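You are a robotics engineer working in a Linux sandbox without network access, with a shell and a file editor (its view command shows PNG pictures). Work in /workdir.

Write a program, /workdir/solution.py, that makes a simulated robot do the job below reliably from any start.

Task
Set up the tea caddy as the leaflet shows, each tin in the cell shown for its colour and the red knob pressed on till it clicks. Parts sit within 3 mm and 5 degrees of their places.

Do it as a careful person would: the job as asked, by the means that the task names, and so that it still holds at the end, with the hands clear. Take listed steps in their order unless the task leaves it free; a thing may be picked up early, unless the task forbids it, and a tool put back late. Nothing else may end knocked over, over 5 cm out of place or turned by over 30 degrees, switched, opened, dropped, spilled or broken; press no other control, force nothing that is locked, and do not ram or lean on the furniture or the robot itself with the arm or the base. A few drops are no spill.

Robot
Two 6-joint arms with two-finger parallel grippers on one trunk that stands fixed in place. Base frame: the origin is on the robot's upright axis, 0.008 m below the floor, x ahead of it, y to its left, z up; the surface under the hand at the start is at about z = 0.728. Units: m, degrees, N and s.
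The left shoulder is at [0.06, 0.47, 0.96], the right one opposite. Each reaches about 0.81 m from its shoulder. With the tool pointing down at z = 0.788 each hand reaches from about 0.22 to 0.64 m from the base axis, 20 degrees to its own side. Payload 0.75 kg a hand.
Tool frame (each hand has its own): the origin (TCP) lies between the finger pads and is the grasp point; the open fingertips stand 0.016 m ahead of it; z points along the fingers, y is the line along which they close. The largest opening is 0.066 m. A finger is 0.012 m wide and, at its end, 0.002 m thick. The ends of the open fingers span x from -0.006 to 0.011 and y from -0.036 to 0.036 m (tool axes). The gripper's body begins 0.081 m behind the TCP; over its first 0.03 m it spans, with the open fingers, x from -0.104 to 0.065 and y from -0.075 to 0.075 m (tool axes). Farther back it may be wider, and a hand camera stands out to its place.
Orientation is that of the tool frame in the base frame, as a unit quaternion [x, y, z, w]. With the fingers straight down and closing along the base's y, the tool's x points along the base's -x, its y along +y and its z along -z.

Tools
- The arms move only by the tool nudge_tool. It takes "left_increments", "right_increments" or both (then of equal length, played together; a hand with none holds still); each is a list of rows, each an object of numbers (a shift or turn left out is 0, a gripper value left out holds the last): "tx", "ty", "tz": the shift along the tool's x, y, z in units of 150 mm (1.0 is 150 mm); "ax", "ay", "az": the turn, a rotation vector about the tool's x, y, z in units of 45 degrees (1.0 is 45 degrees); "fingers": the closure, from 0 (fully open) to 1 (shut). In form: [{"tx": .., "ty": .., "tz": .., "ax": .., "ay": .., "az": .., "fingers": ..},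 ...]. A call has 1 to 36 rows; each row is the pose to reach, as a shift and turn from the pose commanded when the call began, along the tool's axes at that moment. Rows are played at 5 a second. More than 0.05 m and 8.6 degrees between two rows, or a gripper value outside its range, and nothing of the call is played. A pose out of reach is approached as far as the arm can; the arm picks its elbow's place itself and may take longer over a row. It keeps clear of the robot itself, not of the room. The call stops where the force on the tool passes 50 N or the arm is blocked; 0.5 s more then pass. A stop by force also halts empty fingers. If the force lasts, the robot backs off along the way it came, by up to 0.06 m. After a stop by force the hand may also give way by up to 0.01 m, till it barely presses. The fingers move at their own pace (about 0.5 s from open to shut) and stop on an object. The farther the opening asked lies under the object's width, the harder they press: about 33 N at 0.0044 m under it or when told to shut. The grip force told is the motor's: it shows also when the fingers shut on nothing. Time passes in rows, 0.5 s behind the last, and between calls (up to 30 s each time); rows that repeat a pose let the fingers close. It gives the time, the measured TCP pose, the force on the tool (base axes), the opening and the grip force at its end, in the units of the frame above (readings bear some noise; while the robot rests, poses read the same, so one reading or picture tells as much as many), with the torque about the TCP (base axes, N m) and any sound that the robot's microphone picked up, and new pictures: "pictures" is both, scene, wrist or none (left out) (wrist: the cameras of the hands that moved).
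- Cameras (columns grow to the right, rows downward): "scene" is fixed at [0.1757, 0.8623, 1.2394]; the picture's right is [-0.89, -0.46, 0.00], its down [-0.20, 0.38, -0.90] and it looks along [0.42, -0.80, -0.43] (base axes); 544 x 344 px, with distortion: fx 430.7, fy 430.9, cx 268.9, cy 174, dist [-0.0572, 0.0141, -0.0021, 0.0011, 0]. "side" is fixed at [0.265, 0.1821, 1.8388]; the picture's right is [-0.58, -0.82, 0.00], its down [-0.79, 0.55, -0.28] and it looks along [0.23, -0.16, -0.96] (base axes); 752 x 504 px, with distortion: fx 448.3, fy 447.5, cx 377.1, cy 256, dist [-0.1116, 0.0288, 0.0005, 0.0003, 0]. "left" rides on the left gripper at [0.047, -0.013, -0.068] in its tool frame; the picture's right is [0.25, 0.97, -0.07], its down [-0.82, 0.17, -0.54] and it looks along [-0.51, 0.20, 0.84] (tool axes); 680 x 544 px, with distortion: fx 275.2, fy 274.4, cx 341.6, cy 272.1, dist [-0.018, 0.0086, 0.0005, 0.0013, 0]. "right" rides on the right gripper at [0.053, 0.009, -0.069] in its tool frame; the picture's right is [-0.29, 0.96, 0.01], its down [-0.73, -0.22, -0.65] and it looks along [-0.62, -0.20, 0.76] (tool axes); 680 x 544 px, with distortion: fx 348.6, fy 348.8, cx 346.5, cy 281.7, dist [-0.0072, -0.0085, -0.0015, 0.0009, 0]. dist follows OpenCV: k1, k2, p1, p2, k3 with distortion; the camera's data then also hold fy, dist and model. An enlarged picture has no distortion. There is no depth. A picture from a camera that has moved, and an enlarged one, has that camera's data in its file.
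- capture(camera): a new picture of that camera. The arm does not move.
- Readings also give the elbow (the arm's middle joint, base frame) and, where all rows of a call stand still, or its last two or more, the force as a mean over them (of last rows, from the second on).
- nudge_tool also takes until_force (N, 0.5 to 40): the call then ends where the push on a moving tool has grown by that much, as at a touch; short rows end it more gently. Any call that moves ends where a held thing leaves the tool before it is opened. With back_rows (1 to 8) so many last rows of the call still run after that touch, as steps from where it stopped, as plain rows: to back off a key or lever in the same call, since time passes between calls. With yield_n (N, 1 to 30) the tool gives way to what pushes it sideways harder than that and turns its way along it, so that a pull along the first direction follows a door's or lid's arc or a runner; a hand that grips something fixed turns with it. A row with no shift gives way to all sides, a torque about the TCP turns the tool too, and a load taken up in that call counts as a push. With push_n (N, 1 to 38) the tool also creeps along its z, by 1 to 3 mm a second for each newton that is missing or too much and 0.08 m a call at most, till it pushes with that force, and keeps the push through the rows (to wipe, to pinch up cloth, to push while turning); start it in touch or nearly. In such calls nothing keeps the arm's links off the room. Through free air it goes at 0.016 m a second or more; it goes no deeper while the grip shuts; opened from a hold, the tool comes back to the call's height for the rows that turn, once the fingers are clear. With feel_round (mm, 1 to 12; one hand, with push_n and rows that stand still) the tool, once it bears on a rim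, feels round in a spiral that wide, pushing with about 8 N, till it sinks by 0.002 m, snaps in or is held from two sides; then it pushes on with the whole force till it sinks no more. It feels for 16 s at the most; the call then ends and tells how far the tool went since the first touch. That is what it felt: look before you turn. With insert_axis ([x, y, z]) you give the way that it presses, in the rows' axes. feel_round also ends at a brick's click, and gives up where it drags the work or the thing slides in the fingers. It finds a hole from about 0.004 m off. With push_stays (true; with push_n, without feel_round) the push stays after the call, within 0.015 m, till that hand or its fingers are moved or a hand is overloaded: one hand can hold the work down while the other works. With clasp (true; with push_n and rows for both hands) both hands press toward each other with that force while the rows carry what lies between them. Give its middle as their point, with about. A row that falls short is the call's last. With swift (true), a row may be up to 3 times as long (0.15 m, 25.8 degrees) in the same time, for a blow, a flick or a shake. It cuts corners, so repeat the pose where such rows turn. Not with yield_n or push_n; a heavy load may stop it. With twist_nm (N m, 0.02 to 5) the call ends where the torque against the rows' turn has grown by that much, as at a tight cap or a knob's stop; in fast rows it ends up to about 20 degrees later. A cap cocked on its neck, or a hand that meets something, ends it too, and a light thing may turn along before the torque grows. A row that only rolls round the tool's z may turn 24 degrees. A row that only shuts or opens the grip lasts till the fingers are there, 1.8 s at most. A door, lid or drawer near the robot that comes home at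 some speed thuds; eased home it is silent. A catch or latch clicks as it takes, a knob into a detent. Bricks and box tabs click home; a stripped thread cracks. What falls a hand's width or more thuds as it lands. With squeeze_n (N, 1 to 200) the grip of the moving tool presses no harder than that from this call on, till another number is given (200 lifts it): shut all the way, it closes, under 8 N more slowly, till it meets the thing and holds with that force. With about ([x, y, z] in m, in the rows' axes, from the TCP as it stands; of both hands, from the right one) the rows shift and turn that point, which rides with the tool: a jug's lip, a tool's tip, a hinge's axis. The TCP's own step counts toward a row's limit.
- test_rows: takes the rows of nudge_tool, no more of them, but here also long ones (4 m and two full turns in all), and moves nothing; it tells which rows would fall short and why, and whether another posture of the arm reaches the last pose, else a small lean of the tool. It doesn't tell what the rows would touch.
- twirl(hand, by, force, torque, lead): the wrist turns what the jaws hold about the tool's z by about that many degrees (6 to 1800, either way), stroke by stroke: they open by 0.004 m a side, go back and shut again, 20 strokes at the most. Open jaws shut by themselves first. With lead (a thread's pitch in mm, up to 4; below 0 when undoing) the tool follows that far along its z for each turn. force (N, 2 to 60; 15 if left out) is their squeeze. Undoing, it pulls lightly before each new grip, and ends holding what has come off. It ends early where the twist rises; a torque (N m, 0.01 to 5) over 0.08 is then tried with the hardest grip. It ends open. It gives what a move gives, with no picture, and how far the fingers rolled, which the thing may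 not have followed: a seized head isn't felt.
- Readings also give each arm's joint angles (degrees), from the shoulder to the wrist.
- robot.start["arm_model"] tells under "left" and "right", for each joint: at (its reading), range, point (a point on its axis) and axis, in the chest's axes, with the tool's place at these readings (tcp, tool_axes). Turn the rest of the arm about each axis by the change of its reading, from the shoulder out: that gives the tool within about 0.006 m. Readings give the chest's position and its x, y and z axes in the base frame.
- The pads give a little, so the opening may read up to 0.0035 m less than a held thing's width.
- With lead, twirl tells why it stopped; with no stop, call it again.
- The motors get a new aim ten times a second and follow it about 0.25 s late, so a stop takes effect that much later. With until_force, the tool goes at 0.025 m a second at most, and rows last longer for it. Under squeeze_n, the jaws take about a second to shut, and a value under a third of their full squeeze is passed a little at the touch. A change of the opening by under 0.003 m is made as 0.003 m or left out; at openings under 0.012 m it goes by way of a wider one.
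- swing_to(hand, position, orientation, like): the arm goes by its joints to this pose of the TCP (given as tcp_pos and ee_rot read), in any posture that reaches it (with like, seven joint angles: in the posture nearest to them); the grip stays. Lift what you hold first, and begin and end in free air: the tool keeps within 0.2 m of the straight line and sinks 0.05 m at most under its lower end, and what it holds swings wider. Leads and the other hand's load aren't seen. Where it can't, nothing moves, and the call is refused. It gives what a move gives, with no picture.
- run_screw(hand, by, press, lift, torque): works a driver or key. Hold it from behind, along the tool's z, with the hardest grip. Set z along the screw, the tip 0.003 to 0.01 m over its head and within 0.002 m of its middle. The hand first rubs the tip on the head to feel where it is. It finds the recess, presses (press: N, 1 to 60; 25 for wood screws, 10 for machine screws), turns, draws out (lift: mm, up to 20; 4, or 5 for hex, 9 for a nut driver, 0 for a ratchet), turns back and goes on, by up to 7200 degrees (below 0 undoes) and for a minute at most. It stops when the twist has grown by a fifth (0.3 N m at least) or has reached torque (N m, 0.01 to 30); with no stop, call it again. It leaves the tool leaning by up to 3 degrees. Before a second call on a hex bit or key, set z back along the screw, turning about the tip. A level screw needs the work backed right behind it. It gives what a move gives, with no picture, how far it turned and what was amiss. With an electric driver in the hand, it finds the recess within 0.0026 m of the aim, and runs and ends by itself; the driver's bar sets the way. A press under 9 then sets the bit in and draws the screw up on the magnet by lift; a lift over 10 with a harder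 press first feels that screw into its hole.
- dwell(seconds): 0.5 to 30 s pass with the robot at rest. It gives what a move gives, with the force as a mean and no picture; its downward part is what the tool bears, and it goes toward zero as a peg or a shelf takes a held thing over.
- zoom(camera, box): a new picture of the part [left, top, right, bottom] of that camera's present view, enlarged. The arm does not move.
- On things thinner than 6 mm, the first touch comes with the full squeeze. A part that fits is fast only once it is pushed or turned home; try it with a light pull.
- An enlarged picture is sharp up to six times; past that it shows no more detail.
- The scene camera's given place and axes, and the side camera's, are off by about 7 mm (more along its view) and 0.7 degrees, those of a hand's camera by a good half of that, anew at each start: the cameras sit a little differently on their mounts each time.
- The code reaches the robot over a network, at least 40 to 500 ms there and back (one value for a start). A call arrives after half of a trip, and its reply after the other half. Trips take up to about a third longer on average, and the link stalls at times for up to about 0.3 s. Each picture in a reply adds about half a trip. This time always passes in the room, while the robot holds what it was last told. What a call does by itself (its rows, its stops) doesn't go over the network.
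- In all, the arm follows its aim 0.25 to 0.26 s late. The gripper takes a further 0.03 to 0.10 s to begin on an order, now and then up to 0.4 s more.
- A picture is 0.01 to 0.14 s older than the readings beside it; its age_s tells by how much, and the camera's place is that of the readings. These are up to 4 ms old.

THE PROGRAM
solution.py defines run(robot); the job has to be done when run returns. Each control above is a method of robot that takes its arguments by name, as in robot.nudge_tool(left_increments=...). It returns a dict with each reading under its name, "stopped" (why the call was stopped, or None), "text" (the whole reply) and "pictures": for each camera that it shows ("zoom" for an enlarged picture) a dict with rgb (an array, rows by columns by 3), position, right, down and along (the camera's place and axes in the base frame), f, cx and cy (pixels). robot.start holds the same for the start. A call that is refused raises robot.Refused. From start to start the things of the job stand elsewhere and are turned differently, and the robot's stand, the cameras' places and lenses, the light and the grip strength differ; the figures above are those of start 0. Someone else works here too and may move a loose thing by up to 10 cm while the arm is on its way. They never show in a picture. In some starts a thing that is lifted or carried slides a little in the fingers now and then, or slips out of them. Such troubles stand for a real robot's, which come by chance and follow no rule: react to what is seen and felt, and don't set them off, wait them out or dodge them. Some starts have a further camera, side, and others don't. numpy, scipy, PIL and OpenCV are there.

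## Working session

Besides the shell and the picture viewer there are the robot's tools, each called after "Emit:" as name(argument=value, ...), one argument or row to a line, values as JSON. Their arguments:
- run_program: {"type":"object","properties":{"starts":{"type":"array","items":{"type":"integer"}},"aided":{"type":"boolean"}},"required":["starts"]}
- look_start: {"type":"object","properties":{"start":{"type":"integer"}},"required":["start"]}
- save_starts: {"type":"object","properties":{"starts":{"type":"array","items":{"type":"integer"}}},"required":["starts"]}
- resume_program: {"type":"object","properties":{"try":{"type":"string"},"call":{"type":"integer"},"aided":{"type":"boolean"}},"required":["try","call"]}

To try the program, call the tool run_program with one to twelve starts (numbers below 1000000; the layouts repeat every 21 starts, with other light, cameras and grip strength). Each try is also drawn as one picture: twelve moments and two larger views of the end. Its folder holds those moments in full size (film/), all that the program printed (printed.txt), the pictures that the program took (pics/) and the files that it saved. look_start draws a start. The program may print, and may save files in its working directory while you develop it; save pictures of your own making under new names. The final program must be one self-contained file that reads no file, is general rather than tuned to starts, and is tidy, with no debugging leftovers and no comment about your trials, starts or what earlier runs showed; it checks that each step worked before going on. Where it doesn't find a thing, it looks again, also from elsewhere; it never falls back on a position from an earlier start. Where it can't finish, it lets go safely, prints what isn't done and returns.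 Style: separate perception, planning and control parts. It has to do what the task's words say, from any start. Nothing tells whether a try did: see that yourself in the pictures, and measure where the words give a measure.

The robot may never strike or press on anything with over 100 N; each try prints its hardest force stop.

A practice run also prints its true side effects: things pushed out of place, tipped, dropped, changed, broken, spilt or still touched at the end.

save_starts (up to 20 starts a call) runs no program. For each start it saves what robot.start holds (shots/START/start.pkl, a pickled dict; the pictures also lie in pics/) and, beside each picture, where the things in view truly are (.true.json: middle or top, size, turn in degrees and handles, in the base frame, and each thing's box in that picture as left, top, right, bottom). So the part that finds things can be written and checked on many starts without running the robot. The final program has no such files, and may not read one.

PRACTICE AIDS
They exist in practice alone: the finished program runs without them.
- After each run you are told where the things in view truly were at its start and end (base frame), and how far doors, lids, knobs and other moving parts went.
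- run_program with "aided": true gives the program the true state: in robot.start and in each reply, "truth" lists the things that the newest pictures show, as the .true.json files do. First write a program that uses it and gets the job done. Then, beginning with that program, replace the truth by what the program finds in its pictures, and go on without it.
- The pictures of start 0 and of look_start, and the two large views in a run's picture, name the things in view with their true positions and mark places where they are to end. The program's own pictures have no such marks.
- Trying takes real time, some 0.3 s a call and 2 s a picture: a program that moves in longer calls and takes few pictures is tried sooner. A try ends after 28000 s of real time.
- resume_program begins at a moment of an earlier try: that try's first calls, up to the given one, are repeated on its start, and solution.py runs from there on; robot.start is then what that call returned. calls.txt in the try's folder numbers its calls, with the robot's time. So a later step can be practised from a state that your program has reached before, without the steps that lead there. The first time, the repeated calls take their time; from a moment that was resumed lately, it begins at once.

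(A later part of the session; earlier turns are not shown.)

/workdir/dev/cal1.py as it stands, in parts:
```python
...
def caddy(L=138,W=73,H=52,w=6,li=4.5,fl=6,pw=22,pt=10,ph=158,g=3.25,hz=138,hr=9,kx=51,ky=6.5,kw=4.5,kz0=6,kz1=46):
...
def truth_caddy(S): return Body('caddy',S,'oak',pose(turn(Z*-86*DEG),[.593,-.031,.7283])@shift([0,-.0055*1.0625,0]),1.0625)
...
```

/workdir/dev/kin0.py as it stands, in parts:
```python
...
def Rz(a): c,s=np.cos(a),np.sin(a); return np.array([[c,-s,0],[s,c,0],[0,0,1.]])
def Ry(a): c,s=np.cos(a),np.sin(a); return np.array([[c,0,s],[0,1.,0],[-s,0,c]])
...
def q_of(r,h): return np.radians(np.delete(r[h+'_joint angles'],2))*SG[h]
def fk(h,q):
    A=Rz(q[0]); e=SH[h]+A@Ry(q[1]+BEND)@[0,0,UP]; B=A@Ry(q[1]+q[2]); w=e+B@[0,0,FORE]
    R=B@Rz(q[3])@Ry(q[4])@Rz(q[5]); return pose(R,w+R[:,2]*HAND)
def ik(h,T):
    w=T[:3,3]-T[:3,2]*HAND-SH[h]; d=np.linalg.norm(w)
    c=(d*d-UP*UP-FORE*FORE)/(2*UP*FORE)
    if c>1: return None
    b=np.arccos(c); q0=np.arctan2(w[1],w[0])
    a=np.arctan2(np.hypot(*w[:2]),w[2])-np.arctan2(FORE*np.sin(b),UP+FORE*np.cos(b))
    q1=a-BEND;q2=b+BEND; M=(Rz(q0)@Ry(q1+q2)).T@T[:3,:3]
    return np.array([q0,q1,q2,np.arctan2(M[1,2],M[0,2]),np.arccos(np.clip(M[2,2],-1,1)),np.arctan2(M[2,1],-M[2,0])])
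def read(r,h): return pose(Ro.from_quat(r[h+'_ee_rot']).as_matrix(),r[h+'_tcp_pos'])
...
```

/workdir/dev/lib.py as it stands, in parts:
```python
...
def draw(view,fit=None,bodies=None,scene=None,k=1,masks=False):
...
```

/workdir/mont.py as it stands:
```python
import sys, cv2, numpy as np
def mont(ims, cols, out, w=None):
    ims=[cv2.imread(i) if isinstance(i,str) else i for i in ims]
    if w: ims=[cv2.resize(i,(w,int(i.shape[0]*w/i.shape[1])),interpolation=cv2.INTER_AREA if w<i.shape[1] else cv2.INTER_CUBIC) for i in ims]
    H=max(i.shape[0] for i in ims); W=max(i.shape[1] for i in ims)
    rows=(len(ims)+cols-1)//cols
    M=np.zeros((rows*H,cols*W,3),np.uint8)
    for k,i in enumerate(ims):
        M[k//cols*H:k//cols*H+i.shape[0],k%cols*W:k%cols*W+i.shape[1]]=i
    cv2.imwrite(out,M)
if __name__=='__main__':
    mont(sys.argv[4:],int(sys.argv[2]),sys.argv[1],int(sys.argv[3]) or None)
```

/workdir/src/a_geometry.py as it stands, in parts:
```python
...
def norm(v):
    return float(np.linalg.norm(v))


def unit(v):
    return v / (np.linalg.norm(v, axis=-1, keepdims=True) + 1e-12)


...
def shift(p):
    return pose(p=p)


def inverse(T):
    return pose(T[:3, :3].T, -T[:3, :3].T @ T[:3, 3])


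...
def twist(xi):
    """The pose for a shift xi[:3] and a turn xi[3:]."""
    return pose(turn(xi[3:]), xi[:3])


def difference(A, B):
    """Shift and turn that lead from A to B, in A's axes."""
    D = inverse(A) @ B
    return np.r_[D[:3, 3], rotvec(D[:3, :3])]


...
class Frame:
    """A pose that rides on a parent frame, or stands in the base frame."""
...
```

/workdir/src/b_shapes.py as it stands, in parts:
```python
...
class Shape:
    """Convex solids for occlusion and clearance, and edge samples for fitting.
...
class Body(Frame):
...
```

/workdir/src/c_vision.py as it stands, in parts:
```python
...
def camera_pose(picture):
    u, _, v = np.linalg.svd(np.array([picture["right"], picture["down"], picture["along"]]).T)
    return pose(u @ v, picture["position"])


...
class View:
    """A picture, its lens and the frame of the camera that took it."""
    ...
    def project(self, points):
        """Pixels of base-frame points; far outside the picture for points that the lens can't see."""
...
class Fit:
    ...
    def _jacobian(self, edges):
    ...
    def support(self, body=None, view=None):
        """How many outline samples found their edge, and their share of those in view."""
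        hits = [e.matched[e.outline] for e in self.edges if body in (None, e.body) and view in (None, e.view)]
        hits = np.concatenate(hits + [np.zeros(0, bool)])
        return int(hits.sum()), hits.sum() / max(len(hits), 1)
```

View /workdir/v/a.png

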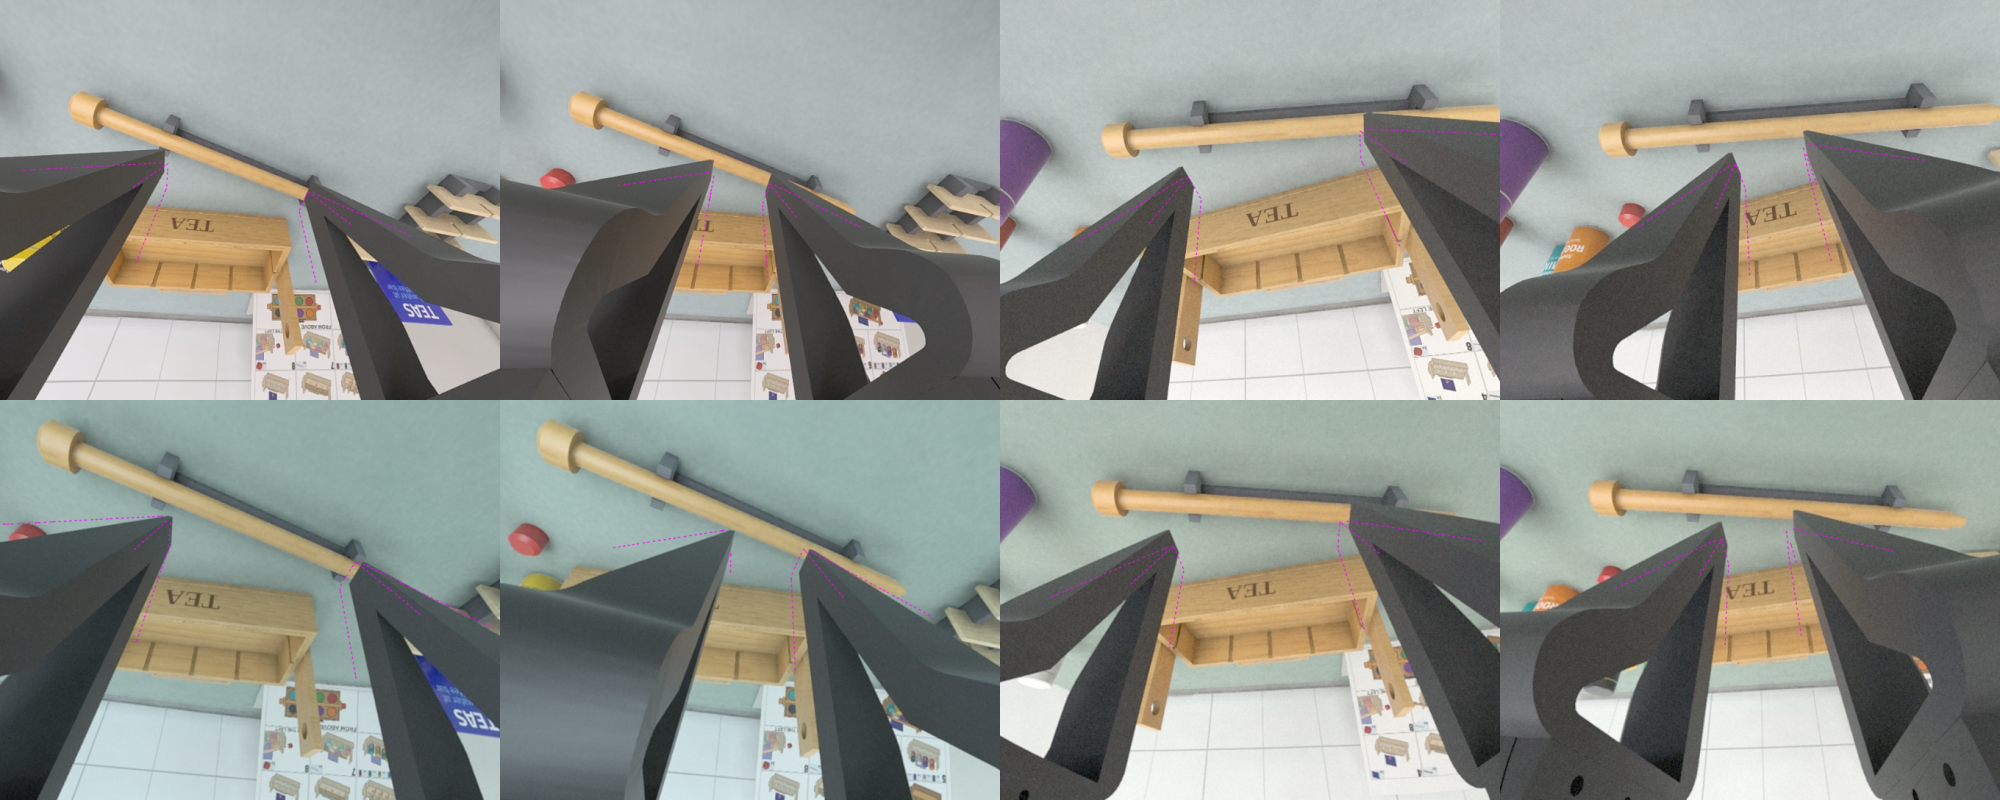

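```bash
cd /workdir/dev; cat > fing2.py <<'E'
from lib import *
import kin0
from scipy.sparse import lil_matrix
groups=[]
for s in [0,21,42,63,84]:
    log=pickle.load(open(f'/workdir/runs/008_start{s}/log.pkl','rb'))
    for h in ['left','right']: groups.append((h,[l[3] for l in log if l[0]=='fing' and l[1]==h and l[3][h+'_gripper_width']>.02]))
for d in sorted(glob.glob('/workdir/shots/*/start.pkl')):
    r=pickle.load(open(d,'rb'))
    for h in ['left','right']: groups.append((h,[r]))
def verts(p):  # per finger: x0,x1 of tip, y of pad, z tip, thickness, slopes
    x0,x1,y,z,t,xa,ya,xb,yb=p
    return np.array([[x0,y,z],[x1,y,z],[x1,y+t,z],[x0,y+t,z],[xa,y+ya,-24],[x1+x0-xa,y+ya,-24],[xb,yb,-24],[x1+x0-xb,yb,-24]])
G=[]
for h,L in groups:
    C=np.mean([inverse(kin0.read(r,h))@camera_pose(r['pictures'][h]) for r in L],0); cam=Frame(C); items=[]
    for r in L:
        v=View(r['pictures'][h],cam); g=cv2.GaussianBlur(v.rgb.astype(np.float32).mean(2),(0,0),.8)
        lo=cv2.erode(g,np.ones((7,7))); hi=cv2.dilate(g,np.ones((7,7))); d=g-(lo+hi)/2; ok=(lo<.55*hi)&(lo<75)&(hi>90)
        P=[]
        for ax in (0,1):
            d2=np.roll(d,-1,ax); ys,xs=np.nonzero(ok&(d*d2<0)); u=d[ys,xs]/(d[ys,xs]-d2[ys,xs]); P.append(np.c_[xs+u*(ax==1),ys+u*(ax==0)])
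        v.rgb=None; items.append([v,r[h+'_gripper_width'],np.vstack(P),None])
    G.append((C,cam,items))
def sd(v,w,p,sg,P):
    W=verts(p)*MM*(1,sg,1)+(0,sg*w/2,0); u=v.project(W); idx=cv2.convexHull(u.astype(np.float32),returnPoints=False)[:,0]; q=u[idx]
    e=unit(np.roll(q,-1,0)-q); n=e[:,::-1]*(1,-1); k=~((idx>3)&(np.roll(idx,-1)>3))
    return (P@n[k].T-(q*n).sum(1)[k]).max(1),u[:4].mean(0)
x=np.r_[np.tile([-3,8.5,0,16,2,-9,0,16,26],2),np.zeros(6*len(G))]
def res1(x,k):
    C,cam,items=G[k]; d=x[18+6*k:24+6*k]; cam.local=C@twist(d*np.r_[[2.3*MM]*3,[.25*DEG]*3]); o=[d*2]
    for v,w,P,sel in items:
        for j,sg in enumerate((-1,1)): o.append(sd(v,w,x[9*j:9*j+9],sg,P[sel[j]])[0])
    return np.concatenate(o)
for tol in [25,25,18,12,8,5,3,2,2,1.5,1.5,1.5]:
    H=np.eye(len(x))*1e-3; g=np.zeros(len(x)); tot=[]
    for k,(C,cam,items) in enumerate(G):
        cam.local=C@twist(x[18+6*k:24+6*k]*np.r_[[2.3*MM]*3,[.25*DEG]*3])
        for it in items:
            v,w,P,_=it; it[3]=[]
            for j,sg in enumerate((-1,1)):
                d,c=sd(v,w,x[9*j:9*j+9],sg,P); it[3].append(np.flatnonzero((abs(d)<tol)&(np.linalg.norm(P-c,axis=1)<v.focal[0]*.36))[::3])
        r=res1(x,k); ids=list(range(18))+list(range(18+6*k,24+6*k)); J=np.array([(res1(x+1e-3*np.eye(len(x))[i],k)-r)/1e-3 for i in ids]).T
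        w=1/(1+(r/(tol/3))**2); w[:6]=1; H[np.ix_(ids,ids)]+=J.T@(J*w[:,None]); g[ids]+=J.T@(w*r); tot.append(r[6:])
    H[:18,:18]+=np.eye(18)*5
    x-=np.linalg.solve(H,g); print(tol,len(np.concatenate(tot)),np.median(abs(np.concatenate(tot))).round(2),x[:18].round(1))
D=x[18:].reshape(-1,6)*np.r_[[2.3]*3,[.25]*3]; print(D[:10].round(2)); print(D.std(0),np.abs(D).max(0)); print([np.median(abs(t)).round(2).item() for t in tot[:30]])
pickle.dump([g[1].local for g in G[:10]],open('mounts.pkl','wb'))
E
python3 fing2.py
```

```text
25 30397 8.75 [ -1.5   9.8  -0.5  15.1   1.1 -12.8   2.6  16.5  23.7  -3.6   8.9   0.7  17.4   0.7 -14.3   2.1  15.9  25.9]
25 31312 3.2 [ -1.7   9.8  -0.8  16.8  -1.  -14.3   3.3  17.2  19.5  -3.1   9.5   0.8  17.8  -0.8 -17.1   3.7  17.   20.1]
18 28842 3.55 [ -2.2   9.5  -2.7  18.2   2.2 -14.4   5.5  16.4  21.2  -3.2   9.2  -0.5  18.9   1.2 -16.6   4.8  17.2  18.9]
12 26064 3.79 [ -2.3   8.8  -1.1  19.2  -0.4 -15.    4.4  16.6  20.5  -3.3   8.9   0.7  19.7  -1.2 -16.4   3.5  17.   19.4]
8 23403 2.3 [ -2.6   7.9   0.2  19.7  -0.8 -15.9   3.2  16.7  20.4  -3.    8.5  -0.1  20.8   0.8 -16.3   4.3  17.   19.9]
5 21225 1.07 [ -2.8   7.5   1.4  19.5  -1.6 -16.2   2.   16.5  20.5  -2.8   8.1   0.6  21.6  -0.8 -16.2   3.5  17.   20. ]
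3 18924 0.54 [ -2.8   7.4   1.6  19.4  -1.7 -16.1   1.7  16.5  20.3  -2.6   7.6   0.   22.5   0.3 -16.4   4.1  17.   19.9]
2 17865 0.34 [ -2.7   7.5   1.8  19.   -1.8 -15.9   1.6  16.4  20.2  -2.4   7.2   0.2  23.1  -0.4 -16.4   3.9  17.1  19.6]
2 17684 0.31 [ -2.6   7.6   1.7  18.6  -1.8 -15.7   1.6  16.5  20.   -2.3   7.   -0.2  23.7   0.4 -16.5   4.4  17.2  19.3]
1.5 16535 0.26 [ -2.4   7.8   1.7  18.2  -1.8 -15.4   1.5  16.5  19.8  -2.5   6.9   0.   24.3  -0.6 -16.7   4.3  17.2  19.1]
1.5 15600 0.24 [ -2.2   8.    1.6  17.7  -1.8 -15.    1.5  16.7  19.5  -3.2   6.9  -0.4  24.5  -0.  -17.3   5.   17.4  18.8]
1.5 15717 0.2 [ -2.1   8.1   1.6  17.3  -1.8 -14.8   1.5  16.7  19.3  -3.5   6.8  -0.8  25.    0.7 -17.6   5.4  17.4  18.7]
[[ 0.22  2.34  5.34  0.03 -0.2   0.07]
 [ 0.34  0.95  4.32 -0.1   0.01  0.21]
 [ 1.6   3.62  7.63  0.08  0.03 -0.14]
 [-0.89 -5.28 10.55 -0.05  0.28 -0.01]
 [ 1.23  2.93  1.62 -0.09  0.02 -0.16]
 [-0.32 -2.99  3.66 -0.    0.03  0.19]
 [ 2.26  1.69  1.    0.17 -0.1  -0.14]
 [ 0.22  2.34 -1.46 -0.11  0.02  0.01]
 [-0.09 -2.5   1.32  0.28 -0.19 -0.08]
 [-0.86  2.25  6.16 -0.13  0.07 -0.14]]
[1.912 2.299 4.126 0.083 0.071 0.208] [ 4.675  5.302 10.762  0.283  0.276  0.813]
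[0.24, 0.12, 0.17, 0.23, 0.21, 0.16, 0.18, 0.17, 0.19, 0.2, 0.31, 0.37, 0.52, 0.48, 0.35, 0.31, 0.25, 0.25, 0.41, 0.36, 0.21, 0.26, 0.16, 0.15, 0.2, 0.23, 1.22, 0.16, 0.14, 0.6]
```

```bash
cd /workdir/dev; python3 - <<'E'
s=open('fing2.py').read()
s=s.replace("    H[:18,:18]+=np.eye(18)*5\n","""    A=np.zeros((13,len(x))); A[:9,:9]=np.eye(9); A[:9,9:18]=-np.eye(9); A[9,3]=A[10,4]=A[11,2]=1; A[12,0]=-1; A[12,1]=1; b=np.r_[np.zeros(9),16,2,0,12]
    Wt=np.r_[[1e6]*9,[1e6 if tol>4 else 1]*4]; H+=A.T@(A*Wt[:,None]); g+=A.T@(Wt*(A@x-b)); H[:18,:18]+=np.eye(18)*5
""").replace("[-3,8.5,0,16,2,-9,0,16,26]","[-3,9,0,16,2,-15,3,17,20]").replace("[25,25,18,12,8,5,3,2,2,1.5,1.5,1.5]","[30,25,25,18,12,8,5,5,3,3,2,2,1.5,1.5,1.5]").replace("x[:18].round(1)","x[:9].round(2)")
s+='''
ims=[]
for k in [0,1,8,9]:
    h,L=groups[k]
    for i in [1,3]:
        v,w,P,sel=G[k][2][i]; im=cv2.resize(L[i]['pictures'][h]['rgb'][...,::-1],None,fx=2,fy=2,interpolation=cv2.INTER_CUBIC).copy()
        for j,sg in enumerate((-1,1)):
            u=v.project(verts(x[:9])*MM*(1,sg,1)+(0,sg*w/2,0))*2+.5
            cv2.polylines(im,[(cv2.convexHull(u.astype(np.float32))*16).astype(np.int32)],True,(0,0,255),1,cv2.LINE_AA,4)
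        ims.append(im[260:700,300:1100])
mont(ims[:4],2,'/workdir/v/a.png')
'''
open('fing2.py','w').write(s)
E
python3 fing2.py
```

```text
30 32469 9.42 [ -2.92   9.08  -0.    16.     2.   -16.1    3.74  16.98  19.83]
25 31803 3.44 [ -3.06   8.94   0.    16.     2.   -15.63   3.86  16.09  20.12]
25 31638 2.2 [ -3.19   8.81   0.    16.     2.   -15.54   3.9   15.85  19.98]
18 29349 1.77 [ -3.22   8.78   0.    16.     2.   -15.43   3.97  15.8   20.28]
12 26823 1.2 [ -3.24   8.76   0.    16.     2.   -15.33   4.04  16.05  20.25]
8 25250 0.84 [ -3.19   8.81   0.    16.     2.   -15.13   4.05  16.21  20.25]
5 23753 0.63 [ -3.21   8.79   0.    16.     2.   -15.01   4.05  16.35  20.01]
5 23708 0.54 [ -3.2    8.8    0.    16.     2.   -14.86   4.01  16.42  19.93]
3 22415 0.46 [ -2.54   8.33   0.16  16.52   1.74 -14.73   3.45  16.71  19.07]
3 22363 0.25 [ -2.2    8.19   0.21  16.7    1.69 -14.57   3.25  16.84  18.72]
2 21589 0.18 [ -2.03   8.21   0.21  16.65   1.71 -14.42   3.19  16.89  18.63]
2 21610 0.17 [ -1.94   8.25   0.21  16.57   1.71 -14.31   3.16  16.93  18.55]
1.5 21353 0.16 [ -1.86   8.32   0.2   16.47   1.71 -14.19   3.14  16.98  18.51]
1.5 21387 0.16 [ -1.8    8.37   0.2   16.33   1.71 -14.09   3.13  17.    18.46]
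1.5 21446 0.16 [ -1.75   8.41   0.2   16.26   1.71 -14.02   3.12  17.02  18.44]
[[ 0.57  2.65  2.64 -0.03 -0.2  -0.41]
 [ 0.01  1.69  3.11 -0.1  -0.03  0.44]
 [ 1.45  4.12  6.92  0.17 -0.14  0.02]
 [-1.29 -4.9  10.17 -0.13  0.19  0.1 ]
 [ 0.77  3.59  0.58 -0.01  0.05  0.05]
 [-0.62 -2.38  2.45 -0.02  0.03  0.37]
 [ 2.    2.18  0.51  0.28 -0.21 -0.06]
 [-0.26  2.9  -2.01 -0.13  0.01  0.17]
 [-0.3  -1.93  0.57  0.36 -0.33  0.06]
 [-1.28  2.62  5.98 -0.13 -0.04 -0.07]]
[2.121 2.33  4.607 0.103 0.086 0.224] [ 5.107  5.576 13.172  0.363  0.327  0.569]
[0.19, 0.13, 0.14, 0.21, 0.17, 0.15, 0.18, 0.16, 0.18, 0.14, 0.21, 0.14, 0.17, 0.19, 0.39, 0.15, 0.16, 0.23, 0.12, 0.15, 0.45, 0.31, 0.24, 0.12, 0.25, 0.13, 0.23, 0.15, 0.11, 0.15]
```

View /workdir/v/a.png

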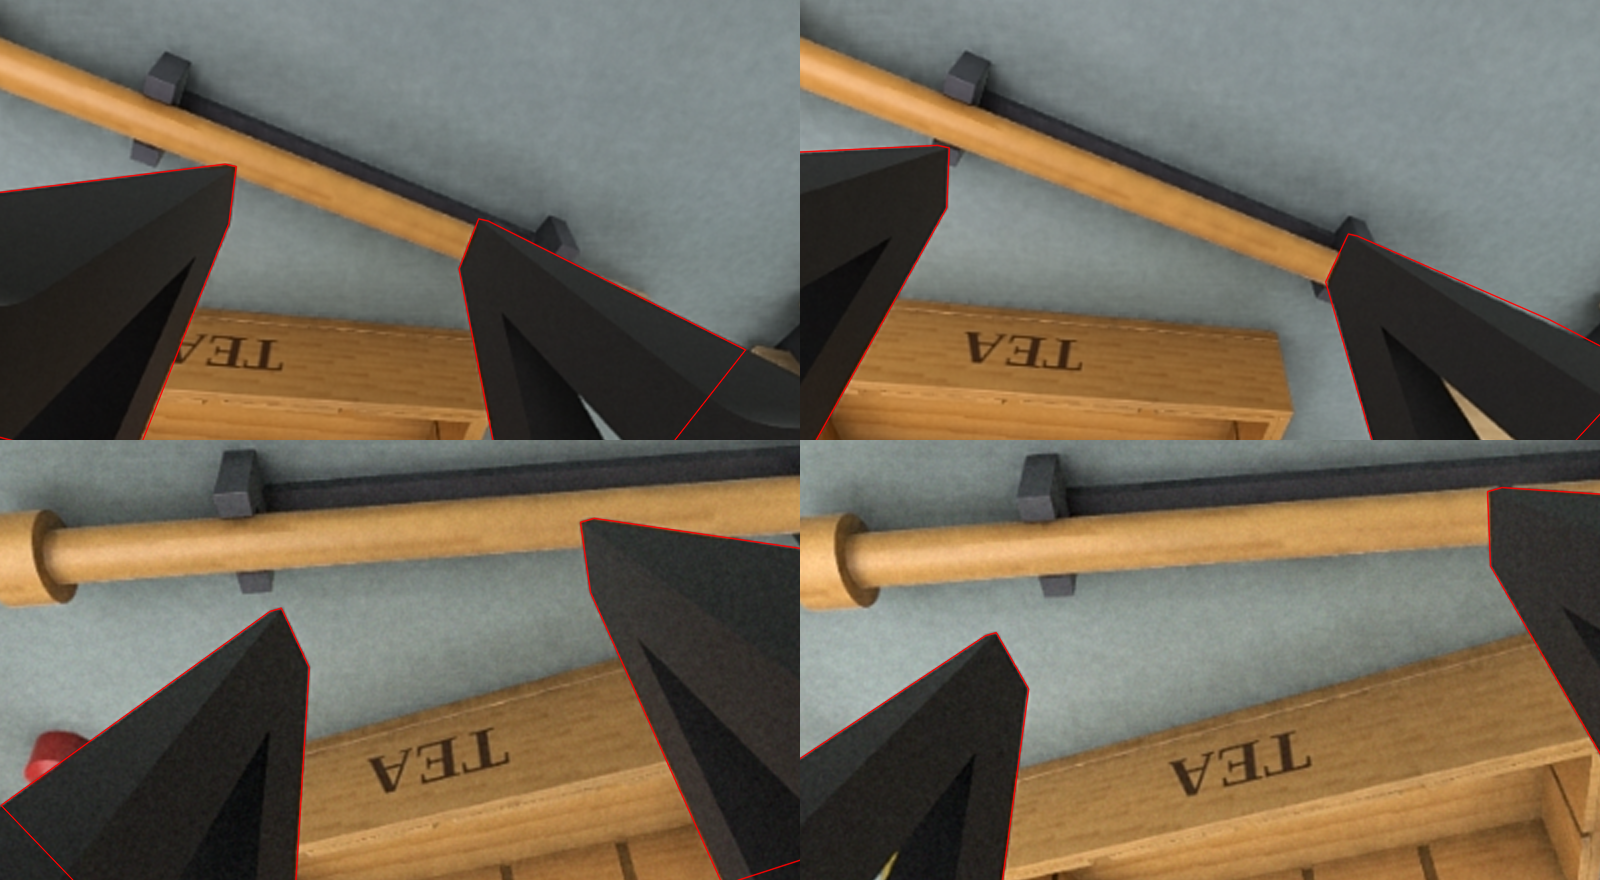

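```bash
cd /workdir
cd dev; cat > cal2.py <<'E'
from lib import *
import kin0
from cal1 import caddy,truth_caddy
FV=np.array([[-1.8,.2,16.2],[8.4,.2,16.2],[8.4,1.9,16.2],[-1.8,1.9,16.2],[-20.5,5,-45],[27,5,-45],[22,28,-45],[-15,28,-45]])
FB=np.array([[-20.5,5,-45],[27,5,-45],[22,28,-42],[-15,28,-42],[24,42,-50],[-17,42,-50],[27,42,-68],[-20,42,-68],[-26,5,-68],[33,5,-68]])
def masks(hand,w): return [Body('f',Shape([FV*(1,sg,1),FB*(1,sg,1)]),'grey',shift([0,sg*w/2,0]),parent=hand) for sg in (-1,1)]
mounts=pickle.load(open('mounts.pkl','rb'))
P=dict(L=138,W=73,H=52,w=6,li=4.5,fl=6,pw=22,pt=10,ph=158,g=3.25,hz=138,hr=9,kx=51,ky=6.5,kw=4.5,kz0=6,kz1=52)
def deriv(e,P):
    q=e.local/MM; a=np.abs(q); sg=np.sign(q); D={k:np.zeros((len(q),3)) for k in P}
    def add(ax,val,terms,cond=True):
        m=(np.abs(a[:,ax]-val)<1e-3)&(np.abs(e.along[:,ax])<1e-6)&cond
        for k,c in terms.items(): D[k][m,ax]+=c*sg[m,ax]
    p=type('p',(),P); pocket=q[:,1]>p.W+.1
    add(0,p.L,dict(L=1)); add(0,p.L+p.pt,dict(L=1,pt=1)); add(0,p.L-p.w,dict(L=1,w=-1)); add(0,p.L-p.w-p.li,dict(L=1,w=-1,li=-1))
    add(1,p.W,dict(W=1)); add(1,p.W-p.w,dict(W=1,w=-1)); add(1,p.W-p.w-p.li,dict(W=1,w=-1,li=-1)); add(1,p.pw,dict(pw=1))
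    add(1,p.W+p.ky,dict(W=1,ky=1)); add(1,p.W+p.ky+p.kw,dict(W=1,ky=1,kw=1)); add(0,p.kx,dict(kx=1),pocket); add(0,p.kx+p.kw,dict(kx=1,kw=1),pocket)
    add(2,p.H,dict(H=1),~pocket); add(2,p.kz1,dict(kz1=1),pocket); add(2,p.ph,dict(ph=1))
    add(0,p.g,dict(g=1)); add(0,65+p.g,dict(g=1)); add(0,65-p.g,dict(g=-1)); add(1,p.g,dict(g=1))
    r=q[:,1:]-(0,p.hz); m=abs(np.linalg.norm(r,axis=1)-p.hr)<1e-3; D['hz'][m,2]=1; D['hr'][m,1:]=r[m]/p.hr
    return np.array([((D[k]*MM*e.body.scale)@e.body.T[:3,:3].T*e.pull).sum(1) for k in P]).T
if __name__=='__main__':
    items=[]
    for i,s in enumerate([0,21,42,63,84]):
        log=pickle.load(open(f'/workdir/runs/008_start{s}/log.pkl','rb'))
        for j,h in enumerate(['left','right']):
            for l in log:
                if l[0]=='cal' and l[1]==h:
                    r=l[3]; T=kin0.read(r,h); hand=Frame(T); v=View(r['pictures'][h],Frame(mounts[2*i+j],hand),masks(hand,.066))
                    items.append(dict(s=s,h=h,T=T,hand=hand,V=[v],q=kin0.q_of(r,h),cmd=l[2][h],sig=np.r_[[8*MM]*3,[3*DEG]*3],F=r[h+'_force'],M=r[h+'_wrist_torque']))
        Zs=pickle.load(open(f'/workdir/runs/008_start{s}/zoom.pkl','rb'))
        for cn in ['side','scene'] if s>50 else ['side']:
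            Pz=[z[3] for z in Zs if z[0]==cn and z[1]=='tea caddy']; cam=Frame(camera_pose(Pz[0])); items.append(dict(s=s,h=cn,T=cam.T,hand=cam,V=[View(p,cam) for p in Pz],sig=np.r_[[7*MM]*3,[.6*DEG]*3]))
    for it in range(5):
        c=truth_caddy(caddy(**P)); H=np.eye(len(P))*3; g=np.zeros(len(P)); t=time.time()
        for I in items:
            f=I['f']=Fit(I['V'],[c],[c],{I['hand']:I['sig']},rounds=(1,.5,.2,.05) if it==0 else (.12,))
            A=[];B=[];r=[]
            for e in f.edges:
                m=(abs(e.gap)<3)&(e.matched|e.outline); A.append(f._jacobian(e)[m]);B.append(deriv(e,P)[m]); r.append(e.gap[m])
            if not A or f.support()[1]<.35: continue
            A,B,r=map(np.concatenate,(A,B,r)); w=1/np.sqrt(1+r**2); A*=w[:,None];B*=w[:,None];r=r*w
            B=B-A@np.linalg.solve(A.T@A+np.eye(7),A.T@B); H+=B.T@B; g+=B.T@r
        d=np.linalg.solve(H,g); P={k:float(v+x) for (k,v),x in zip(P.items(),d)}
        sup=np.array([I['f'].support()[1] for I in items]); print(round(time.time()-t),np.percentile(sup,[2,5,10,25,50]),{k:round(v,2) for k,v in P.items()})
    pickle.dump([dict({k:I.get(k) for k in 's h T q cmd F M'.split()},true=I['hand'].T,sup=I['f'].support()) for I in items],open('calposes.pkl','wb'))
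    mont([draw(items[k]['V'][0],items[k]['f'],masks=k==3) for k in [3,30,60,100,150,int(np.argmin(sup))]],3,'/workdir/v/a.png')
E
python3 cal2.py
```

```text
8 [0.768 0.775 0.788 0.813 0.846] {'L': 137.71, 'W': 72.74, 'H': 53.45, 'w': 5.88, 'li': 4.33, 'fl': 6.0, 'pw': 21.88, 'pt': 9.91, 'ph': 158.83, 'g': 3.22, 'hz': 138.19, 'hr': 8.73, 'kx': 50.27, 'ky': 6.27, 'kw': 5.67, 'kz0': 6.0, 'kz1': 53.49}
1 [0.774 0.792 0.806 0.83  0.862] {'L': 137.57, 'W': 72.59, 'H': 54.29, 'w': 5.83, 'li': 4.24, 'fl': 6.0, 'pw': 21.83, 'pt': 9.9, 'ph': 158.83, 'g': 3.21, 'hz': 137.65, 'hr': 8.44, 'kx': 50.16, 'ky': 5.45, 'kw': 6.52, 'kz0': 6.0, 'kz1': 54.51}
1 [0.775 0.804 0.821 0.852 0.885] {'L': 137.5, 'W': 72.51, 'H': 54.65, 'w': 5.79, 'li': 4.22, 'fl': 6.0, 'pw': 21.8, 'pt': 9.91, 'ph': 157.95, 'g': 3.21, 'hz': 136.63, 'hr': 8.34, 'kx': 50.24, 'ky': 4.89, 'kw': 7.12, 'kz0': 6.0, 'kz1': 54.85}
2 [0.803 0.842 0.852 0.877 0.91 ] {'L': 137.48, 'W': 72.45, 'H': 54.81, 'w': 5.76, 'li': 4.22, 'fl': 6.0, 'pw': 21.78, 'pt': 9.93, 'ph': 156.75, 'g': 3.21, 'hz': 135.43, 'hr': 8.37, 'kx': 50.45, 'ky': 4.65, 'kw': 7.4, 'kz0': 6.0, 'kz1': 54.96}
2 [0.803 0.842 0.862 0.885 0.916] {'L': 137.47, 'W': 72.43, 'H': 54.84, 'w': 5.74, 'li': 4.21, 'fl': 6.0, 'pw': 21.78, 'pt': 9.94, 'ph': 156.33, 'g': 3.22, 'hz': 134.89, 'hr': 8.45, 'kx': 50.43, 'ky': 4.45, 'kw': 7.52, 'kz0': 6.0, 'kz1': 55.09}
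```

View /workdir/v/a.png

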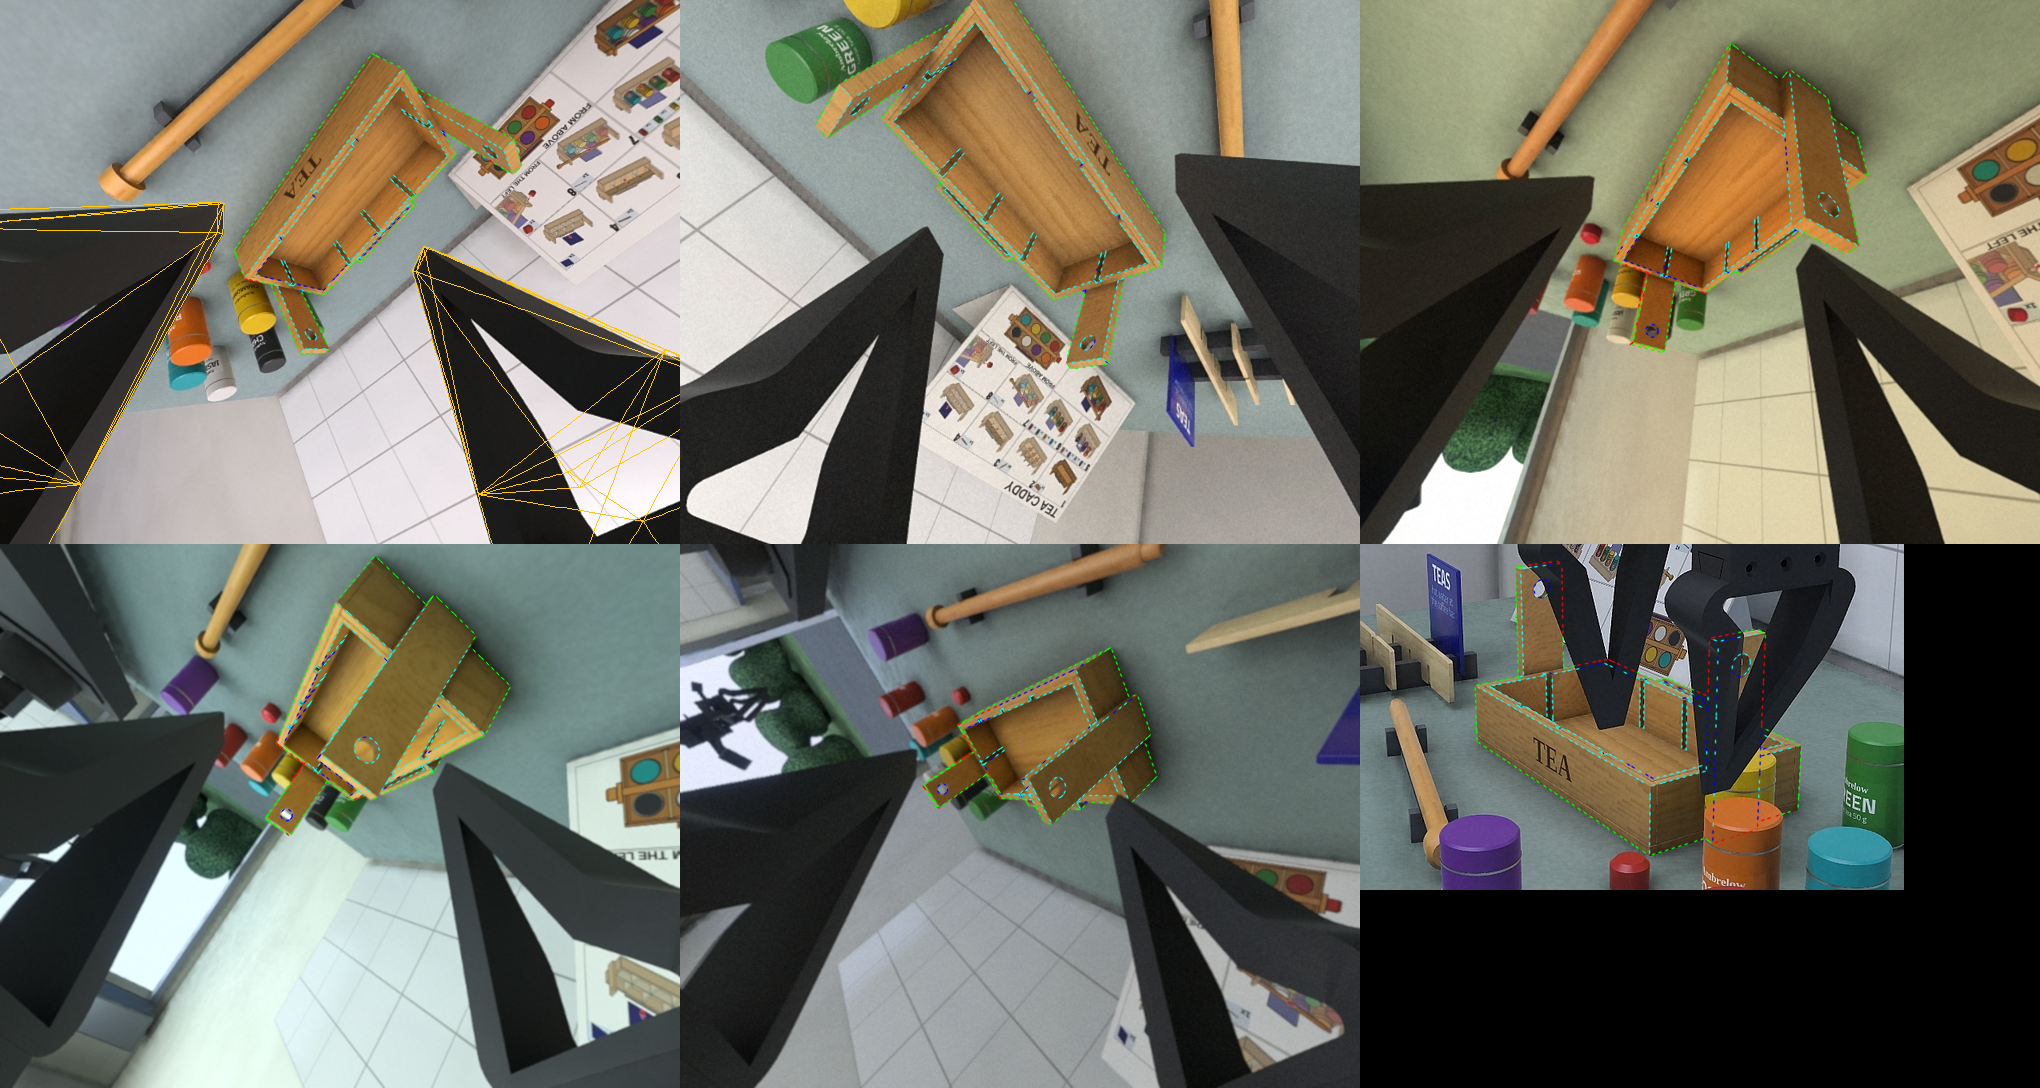

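```bash
cd /workdir/dev; sed -i 's/^P=dict(.*/P=dict(L=137.5,W=72.5,H=55,w=5.8,li=4.2,fl=6,pw=22,pt=10,ph=156,g=3.25,hz=134,hr=8.7,kx=50.8,ky=6.0,kw=6,kz0=6,kz1=55.1)/; s/range(5):/range(7):/' cal2.py; sed -i 's/1\.0625/1.065/g; s/-.0055/-.006/' cal1.py; python3 cal2.py | tail -1
cat > cal3.py <<'E'
from lib import *
import kin0
D=pickle.load(open('calposes.pkl','rb'))
def gravity(h,q):
    # torques per joint for unit masses at elbow, wrist, hand
    out=[]
    def pts(q):
        A=kin0.Rz(q[0]); e=A@kin0.Ry(q[1]+kin0.BEND)@[0,0,kin0.UP]; T=kin0.fk(h,q); return np.array([e[2],(T@[0,0,-.2,1])[2],(T@[-.01,0,-.1,1])[2]])
    return -np.array([(pts(q+1e-5*d)-pts(q))/1e-5 for d in np.eye(6)])@np.array([.8,.6,.75])*9.81
for s in [0,21,42,63,84]:
  for h in ['left','right']:
    L=[d for d in D if d['s']==s and d['h']==h]
    for d in L: d['qm']=kin0.ik(h,d['T']); d['g']=gravity(h,d['qm']); d['lag']=np.tanh((kin0.ik(h,d['cmd'])-d['qm'])/.002)
    def res(x,mode):
        o=[x[:6]/(2*DEG),x[6:12]/(2*DEG),x[12:18]/np.r_[[1*MM]*3,[.3*DEG]*3],x[18:24]/np.r_[[1*MM]*3,.02*DEG,.02*DEG,.4*DEG],x[24:]/(.3*DEG)]
        for d in L:
            T=kin0.fk(h,d['qm']+x[:6]+(mode>0)*x[6:12]*d['g']+(mode>1)*x[24:]*d['lag'])@twist(x[12:18]); C=shift([.59,-.03,.73]); o.append(difference(T,C@twist(x[18:24])@inverse(C)@d['true'])/np.r_[[1*MM]*3,[.2*DEG]*3])
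        return np.concatenate(o)
    raw=np.array([difference(d['T'],d['true']) for d in L])/np.r_[[MM]*3,[DEG]*3]
    print(s,h,'raw mean',raw.mean(0).round(1),'sd',raw.std(0).round(2))
    for mode in (0,1,2):
        r=least_squares(res,np.zeros(30),args=(mode,)); e=r.fun[30:].reshape(-1,6)*np.r_[1,1,1,.2,.2,.2]; x=r.x
        if mode==0: print('    rms',e.std(0).round(2))
        if mode==1: print('    rms',e.std(0).round(2),'off',(x[:6]/DEG).round(1),'comp',(x[7:11]/DEG).round(2),'tool',(x[12:18]/np.r_[[MM]*3,[DEG]*3]).round(1),'cad',(x[18:21]/MM).round(1),(x[23]/DEG).round(1))
        if mode==2: print('    rms',e.std(0).round(2),'back',(x[24:]/DEG).round(2))
E
python3 cal3.py
```

```text
1 [0.807 0.84  0.859 0.884 0.917] {'L': 137.47, 'W': 72.42, 'H': 54.85, 'w': 5.73, 'li': 4.21, 'fl': 6.0, 'pw': 21.78, 'pt': 9.95, 'ph': 156.21, 'g': 3.23, 'hz': 134.66, 'hr': 8.55, 'kx': 50.4, 'ky': 4.33, 'kw': 7.58, 'kz0': 6.0, 'kz1': 55.18}
0 left raw mean [ 0.2 -0.3  0.1  0.7  0.4  2.4] sd [1.06 0.81 1.2  0.27 0.56 0.24]
    rms [0.35 0.27 0.31 0.08 0.07 0.08]
    rms [0.34 0.28 0.3  0.08 0.07 0.08] off [ 0.3  0.2 -0.1 -1.   0.3  3. ] comp [ 0.01 -0.04 -0.05 -0.06] tool [-0.1 -0.2 -0.2  0.   0.3  0.1] cad [ 0.5 -0.4  0.2] -0.1
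    rms [0.34 0.27 0.29 0.08 0.07 0.08] back [ 0.02 -0.   -0.03 -0.01  0.01  0.01]
0 right raw mean [ 0.2  2.1  0.   0.4 -0.2 -0.3] sd [1.45 1.04 1.13 0.32 0.19 0.14]
    rms [0.41 0.43 0.3  0.1  0.08 0.09]
    rms [0.42 0.44 0.29 0.08 0.07 0.08] off [ 0.3  0.  -0.2 -0.4 -0.4 -0.1] comp [0.01 0.01 0.34 0.16] tool [-0.2  0.1  0.2  0.2  0.1 -0. ] cad [1.1 0.8 0.1] 0.2
    rms [0.38 0.44 0.28 0.08 0.08 0.07] back [ 0.02 -0.01 -0.01 -0.02  0.   -0.04]
21 left raw mean [-0.  -0.7 -0.5  0.6  0.1  2.3] sd [0.87 0.73 1.2  0.28 0.39 0.32]
    rms [0.24 0.28 0.26 0.07 0.05 0.05]
    rms [0.23 0.29 0.25 0.07 0.05 0.05] off [ 0.4  0.2 -0.2 -1.   0.4  2.9] comp [ 0.   -0.    0.03 -0.04] tool [-0.1 -0.2 -0.1 -0.2  0.2  0.1] cad [ 0.3 -0.3  0. ] -0.1
    rms [0.24 0.29 0.25 0.07 0.05 0.05] back [-0.01 -0.    0.01 -0.01  0.01  0.  ]
21 right raw mean [ 0.   1.7  0.6  0.3 -0.3 -0.4] sd [1.1  0.81 1.18 0.19 0.21 0.12]
    rms [0.32 0.34 0.27 0.08 0.07 0.05]
    rms [0.25 0.31 0.2  0.06 0.07 0.05] off [ 0.3 -0.1  0.5 -0.3 -0.2 -0.2] comp [ 0.02 -0.17  0.34  0.06] tool [ 0.1  0.1  0.3 -0.  -0.1 -0. ] cad [0.9 0.6 0.3] 0.2
    rms [0.26 0.31 0.18 0.06 0.07 0.05] back [-0.    0.02  0.02  0.02  0.03  0.01]
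42 left raw mean [ 0.  -0.7 -0.4  0.4  0.3  2.2] sd [0.87 0.66 1.42 0.2  0.48 0.28]
    rms [0.3  0.23 0.23 0.05 0.06 0.06]
    rms [0.3  0.23 0.18 0.04 0.06 0.07] off [ 0.3  0.2 -0.2 -1.   0.4  2.7] comp [ 0.01 -0.   -0.06 -0.01] tool [-0.  -0.2 -0.1 -0.3  0.3  0.1] cad [ 0.4 -0.4 -0.2] -0.1
    rms [0.28 0.23 0.15 0.04 0.06 0.07] back [0.02 0.   0.01 0.04 0.   0.01]
42 right raw mean [ 0.5  2.1  0.3  0.5 -0.4 -0.3] sd [1.25 1.12 1.28 0.27 0.22 0.14]
    rms [0.23 0.31 0.24 0.09 0.07 0.06]
    rms [0.23 0.29 0.2  0.06 0.08 0.05] off [ 0.3 -0.2 -0.  -0.4 -0.3 -0. ] comp [ 0.02 -0.02  0.3   0.09] tool [ 0.   0.   0.1  0.2 -0.1 -0. ] cad [0.8 0.5 0.5] 0.3
    rms [0.21 0.29 0.21 0.06 0.08 0.05] back [-0.    0.   -0.01  0.    0.01  0.01]
63 left raw mean [-0.2 -0.5 -0.8  0.6  0.1  2.2] sd [0.78 0.58 0.82 0.24 0.42 0.32]
    rms [0.24 0.35 0.32 0.05 0.05 0.05]
    rms [0.24 0.33 0.28 0.06 0.04 0.05] off [ 0.4  0.  -0.2 -1.   0.4  2.8] comp [ 0.02 -0.    0.05  0.01] tool [-0.3 -0.3  0.  -0.1  0.1  0.1] cad [ 0.3 -0.3  0.1] -0.0
    rms [0.22 0.33 0.27 0.06 0.05 0.05] back [ 0.01 -0.   -0.01 -0.02  0.    0.01]
63 right raw mean [ 0.6  1.5  0.5  0.5 -0.  -0.3] sd [1.31 0.85 1.19 0.16 0.21 0.12]
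    rms [0.31 0.27 0.34 0.1  0.07 0.06]
    rms [0.34 0.23 0.22 0.06 0.07 0.05] off [ 0.3 -0.   0.4 -0.4 -0.2 -0.2] comp [ 0.03 -0.16  0.42  0.42] tool [ 0.2  0.2 -0.3  0.   0.1 -0. ] cad [ 0.9  0.5 -0.2] 0.3
    rms [0.34 0.22 0.23 0.06 0.07 0.05] back [-0.   -0.01 -0.   -0.01  0.01  0.  ]
84 left raw mean [-0.1 -0.5 -0.3  0.3  0.3  2.2] sd [0.99 0.68 1.16 0.26 0.46 0.23]
    rms [0.41 0.25 0.2  0.06 0.08 0.06]
    rms [0.42 0.27 0.17 0.06 0.08 0.06] off [ 0.3  0.3 -0.2 -0.9  0.3  2.8] comp [ 0.01 -0.02 -0.1   0.11] tool [-0.  -0.5 -0.4 -0.3  0.2  0.1] cad [ 0.4 -0.4  0.1] -0.0
    rms [0.42 0.27 0.17 0.06 0.07 0.06] back [-0.01  0.01 -0.   -0.04  0.02 -0.01]
84 right raw mean [-0.1  2.   0.1  0.5 -0.2 -0.3] sd [1.25 0.97 1.37 0.25 0.18 0.14]
    rms [0.39 0.4  0.34 0.13 0.08 0.08]
    rms [0.39 0.36 0.27 0.08 0.08 0.08] off [ 0.3 -0.1  0.5 -0.4 -0.3 -0.1] comp [ 0.02 -0.18  0.44  0.32] tool [ 0.2  0.1  0.2  0.1  0.1 -0. ] cad [ 0.7  0.4 -0.3] 0.2
    rms [0.39 0.36 0.27 0.08 0.08 0.07] back [ 0.02  0.01  0.02 -0.01  0.01 -0.04]
```

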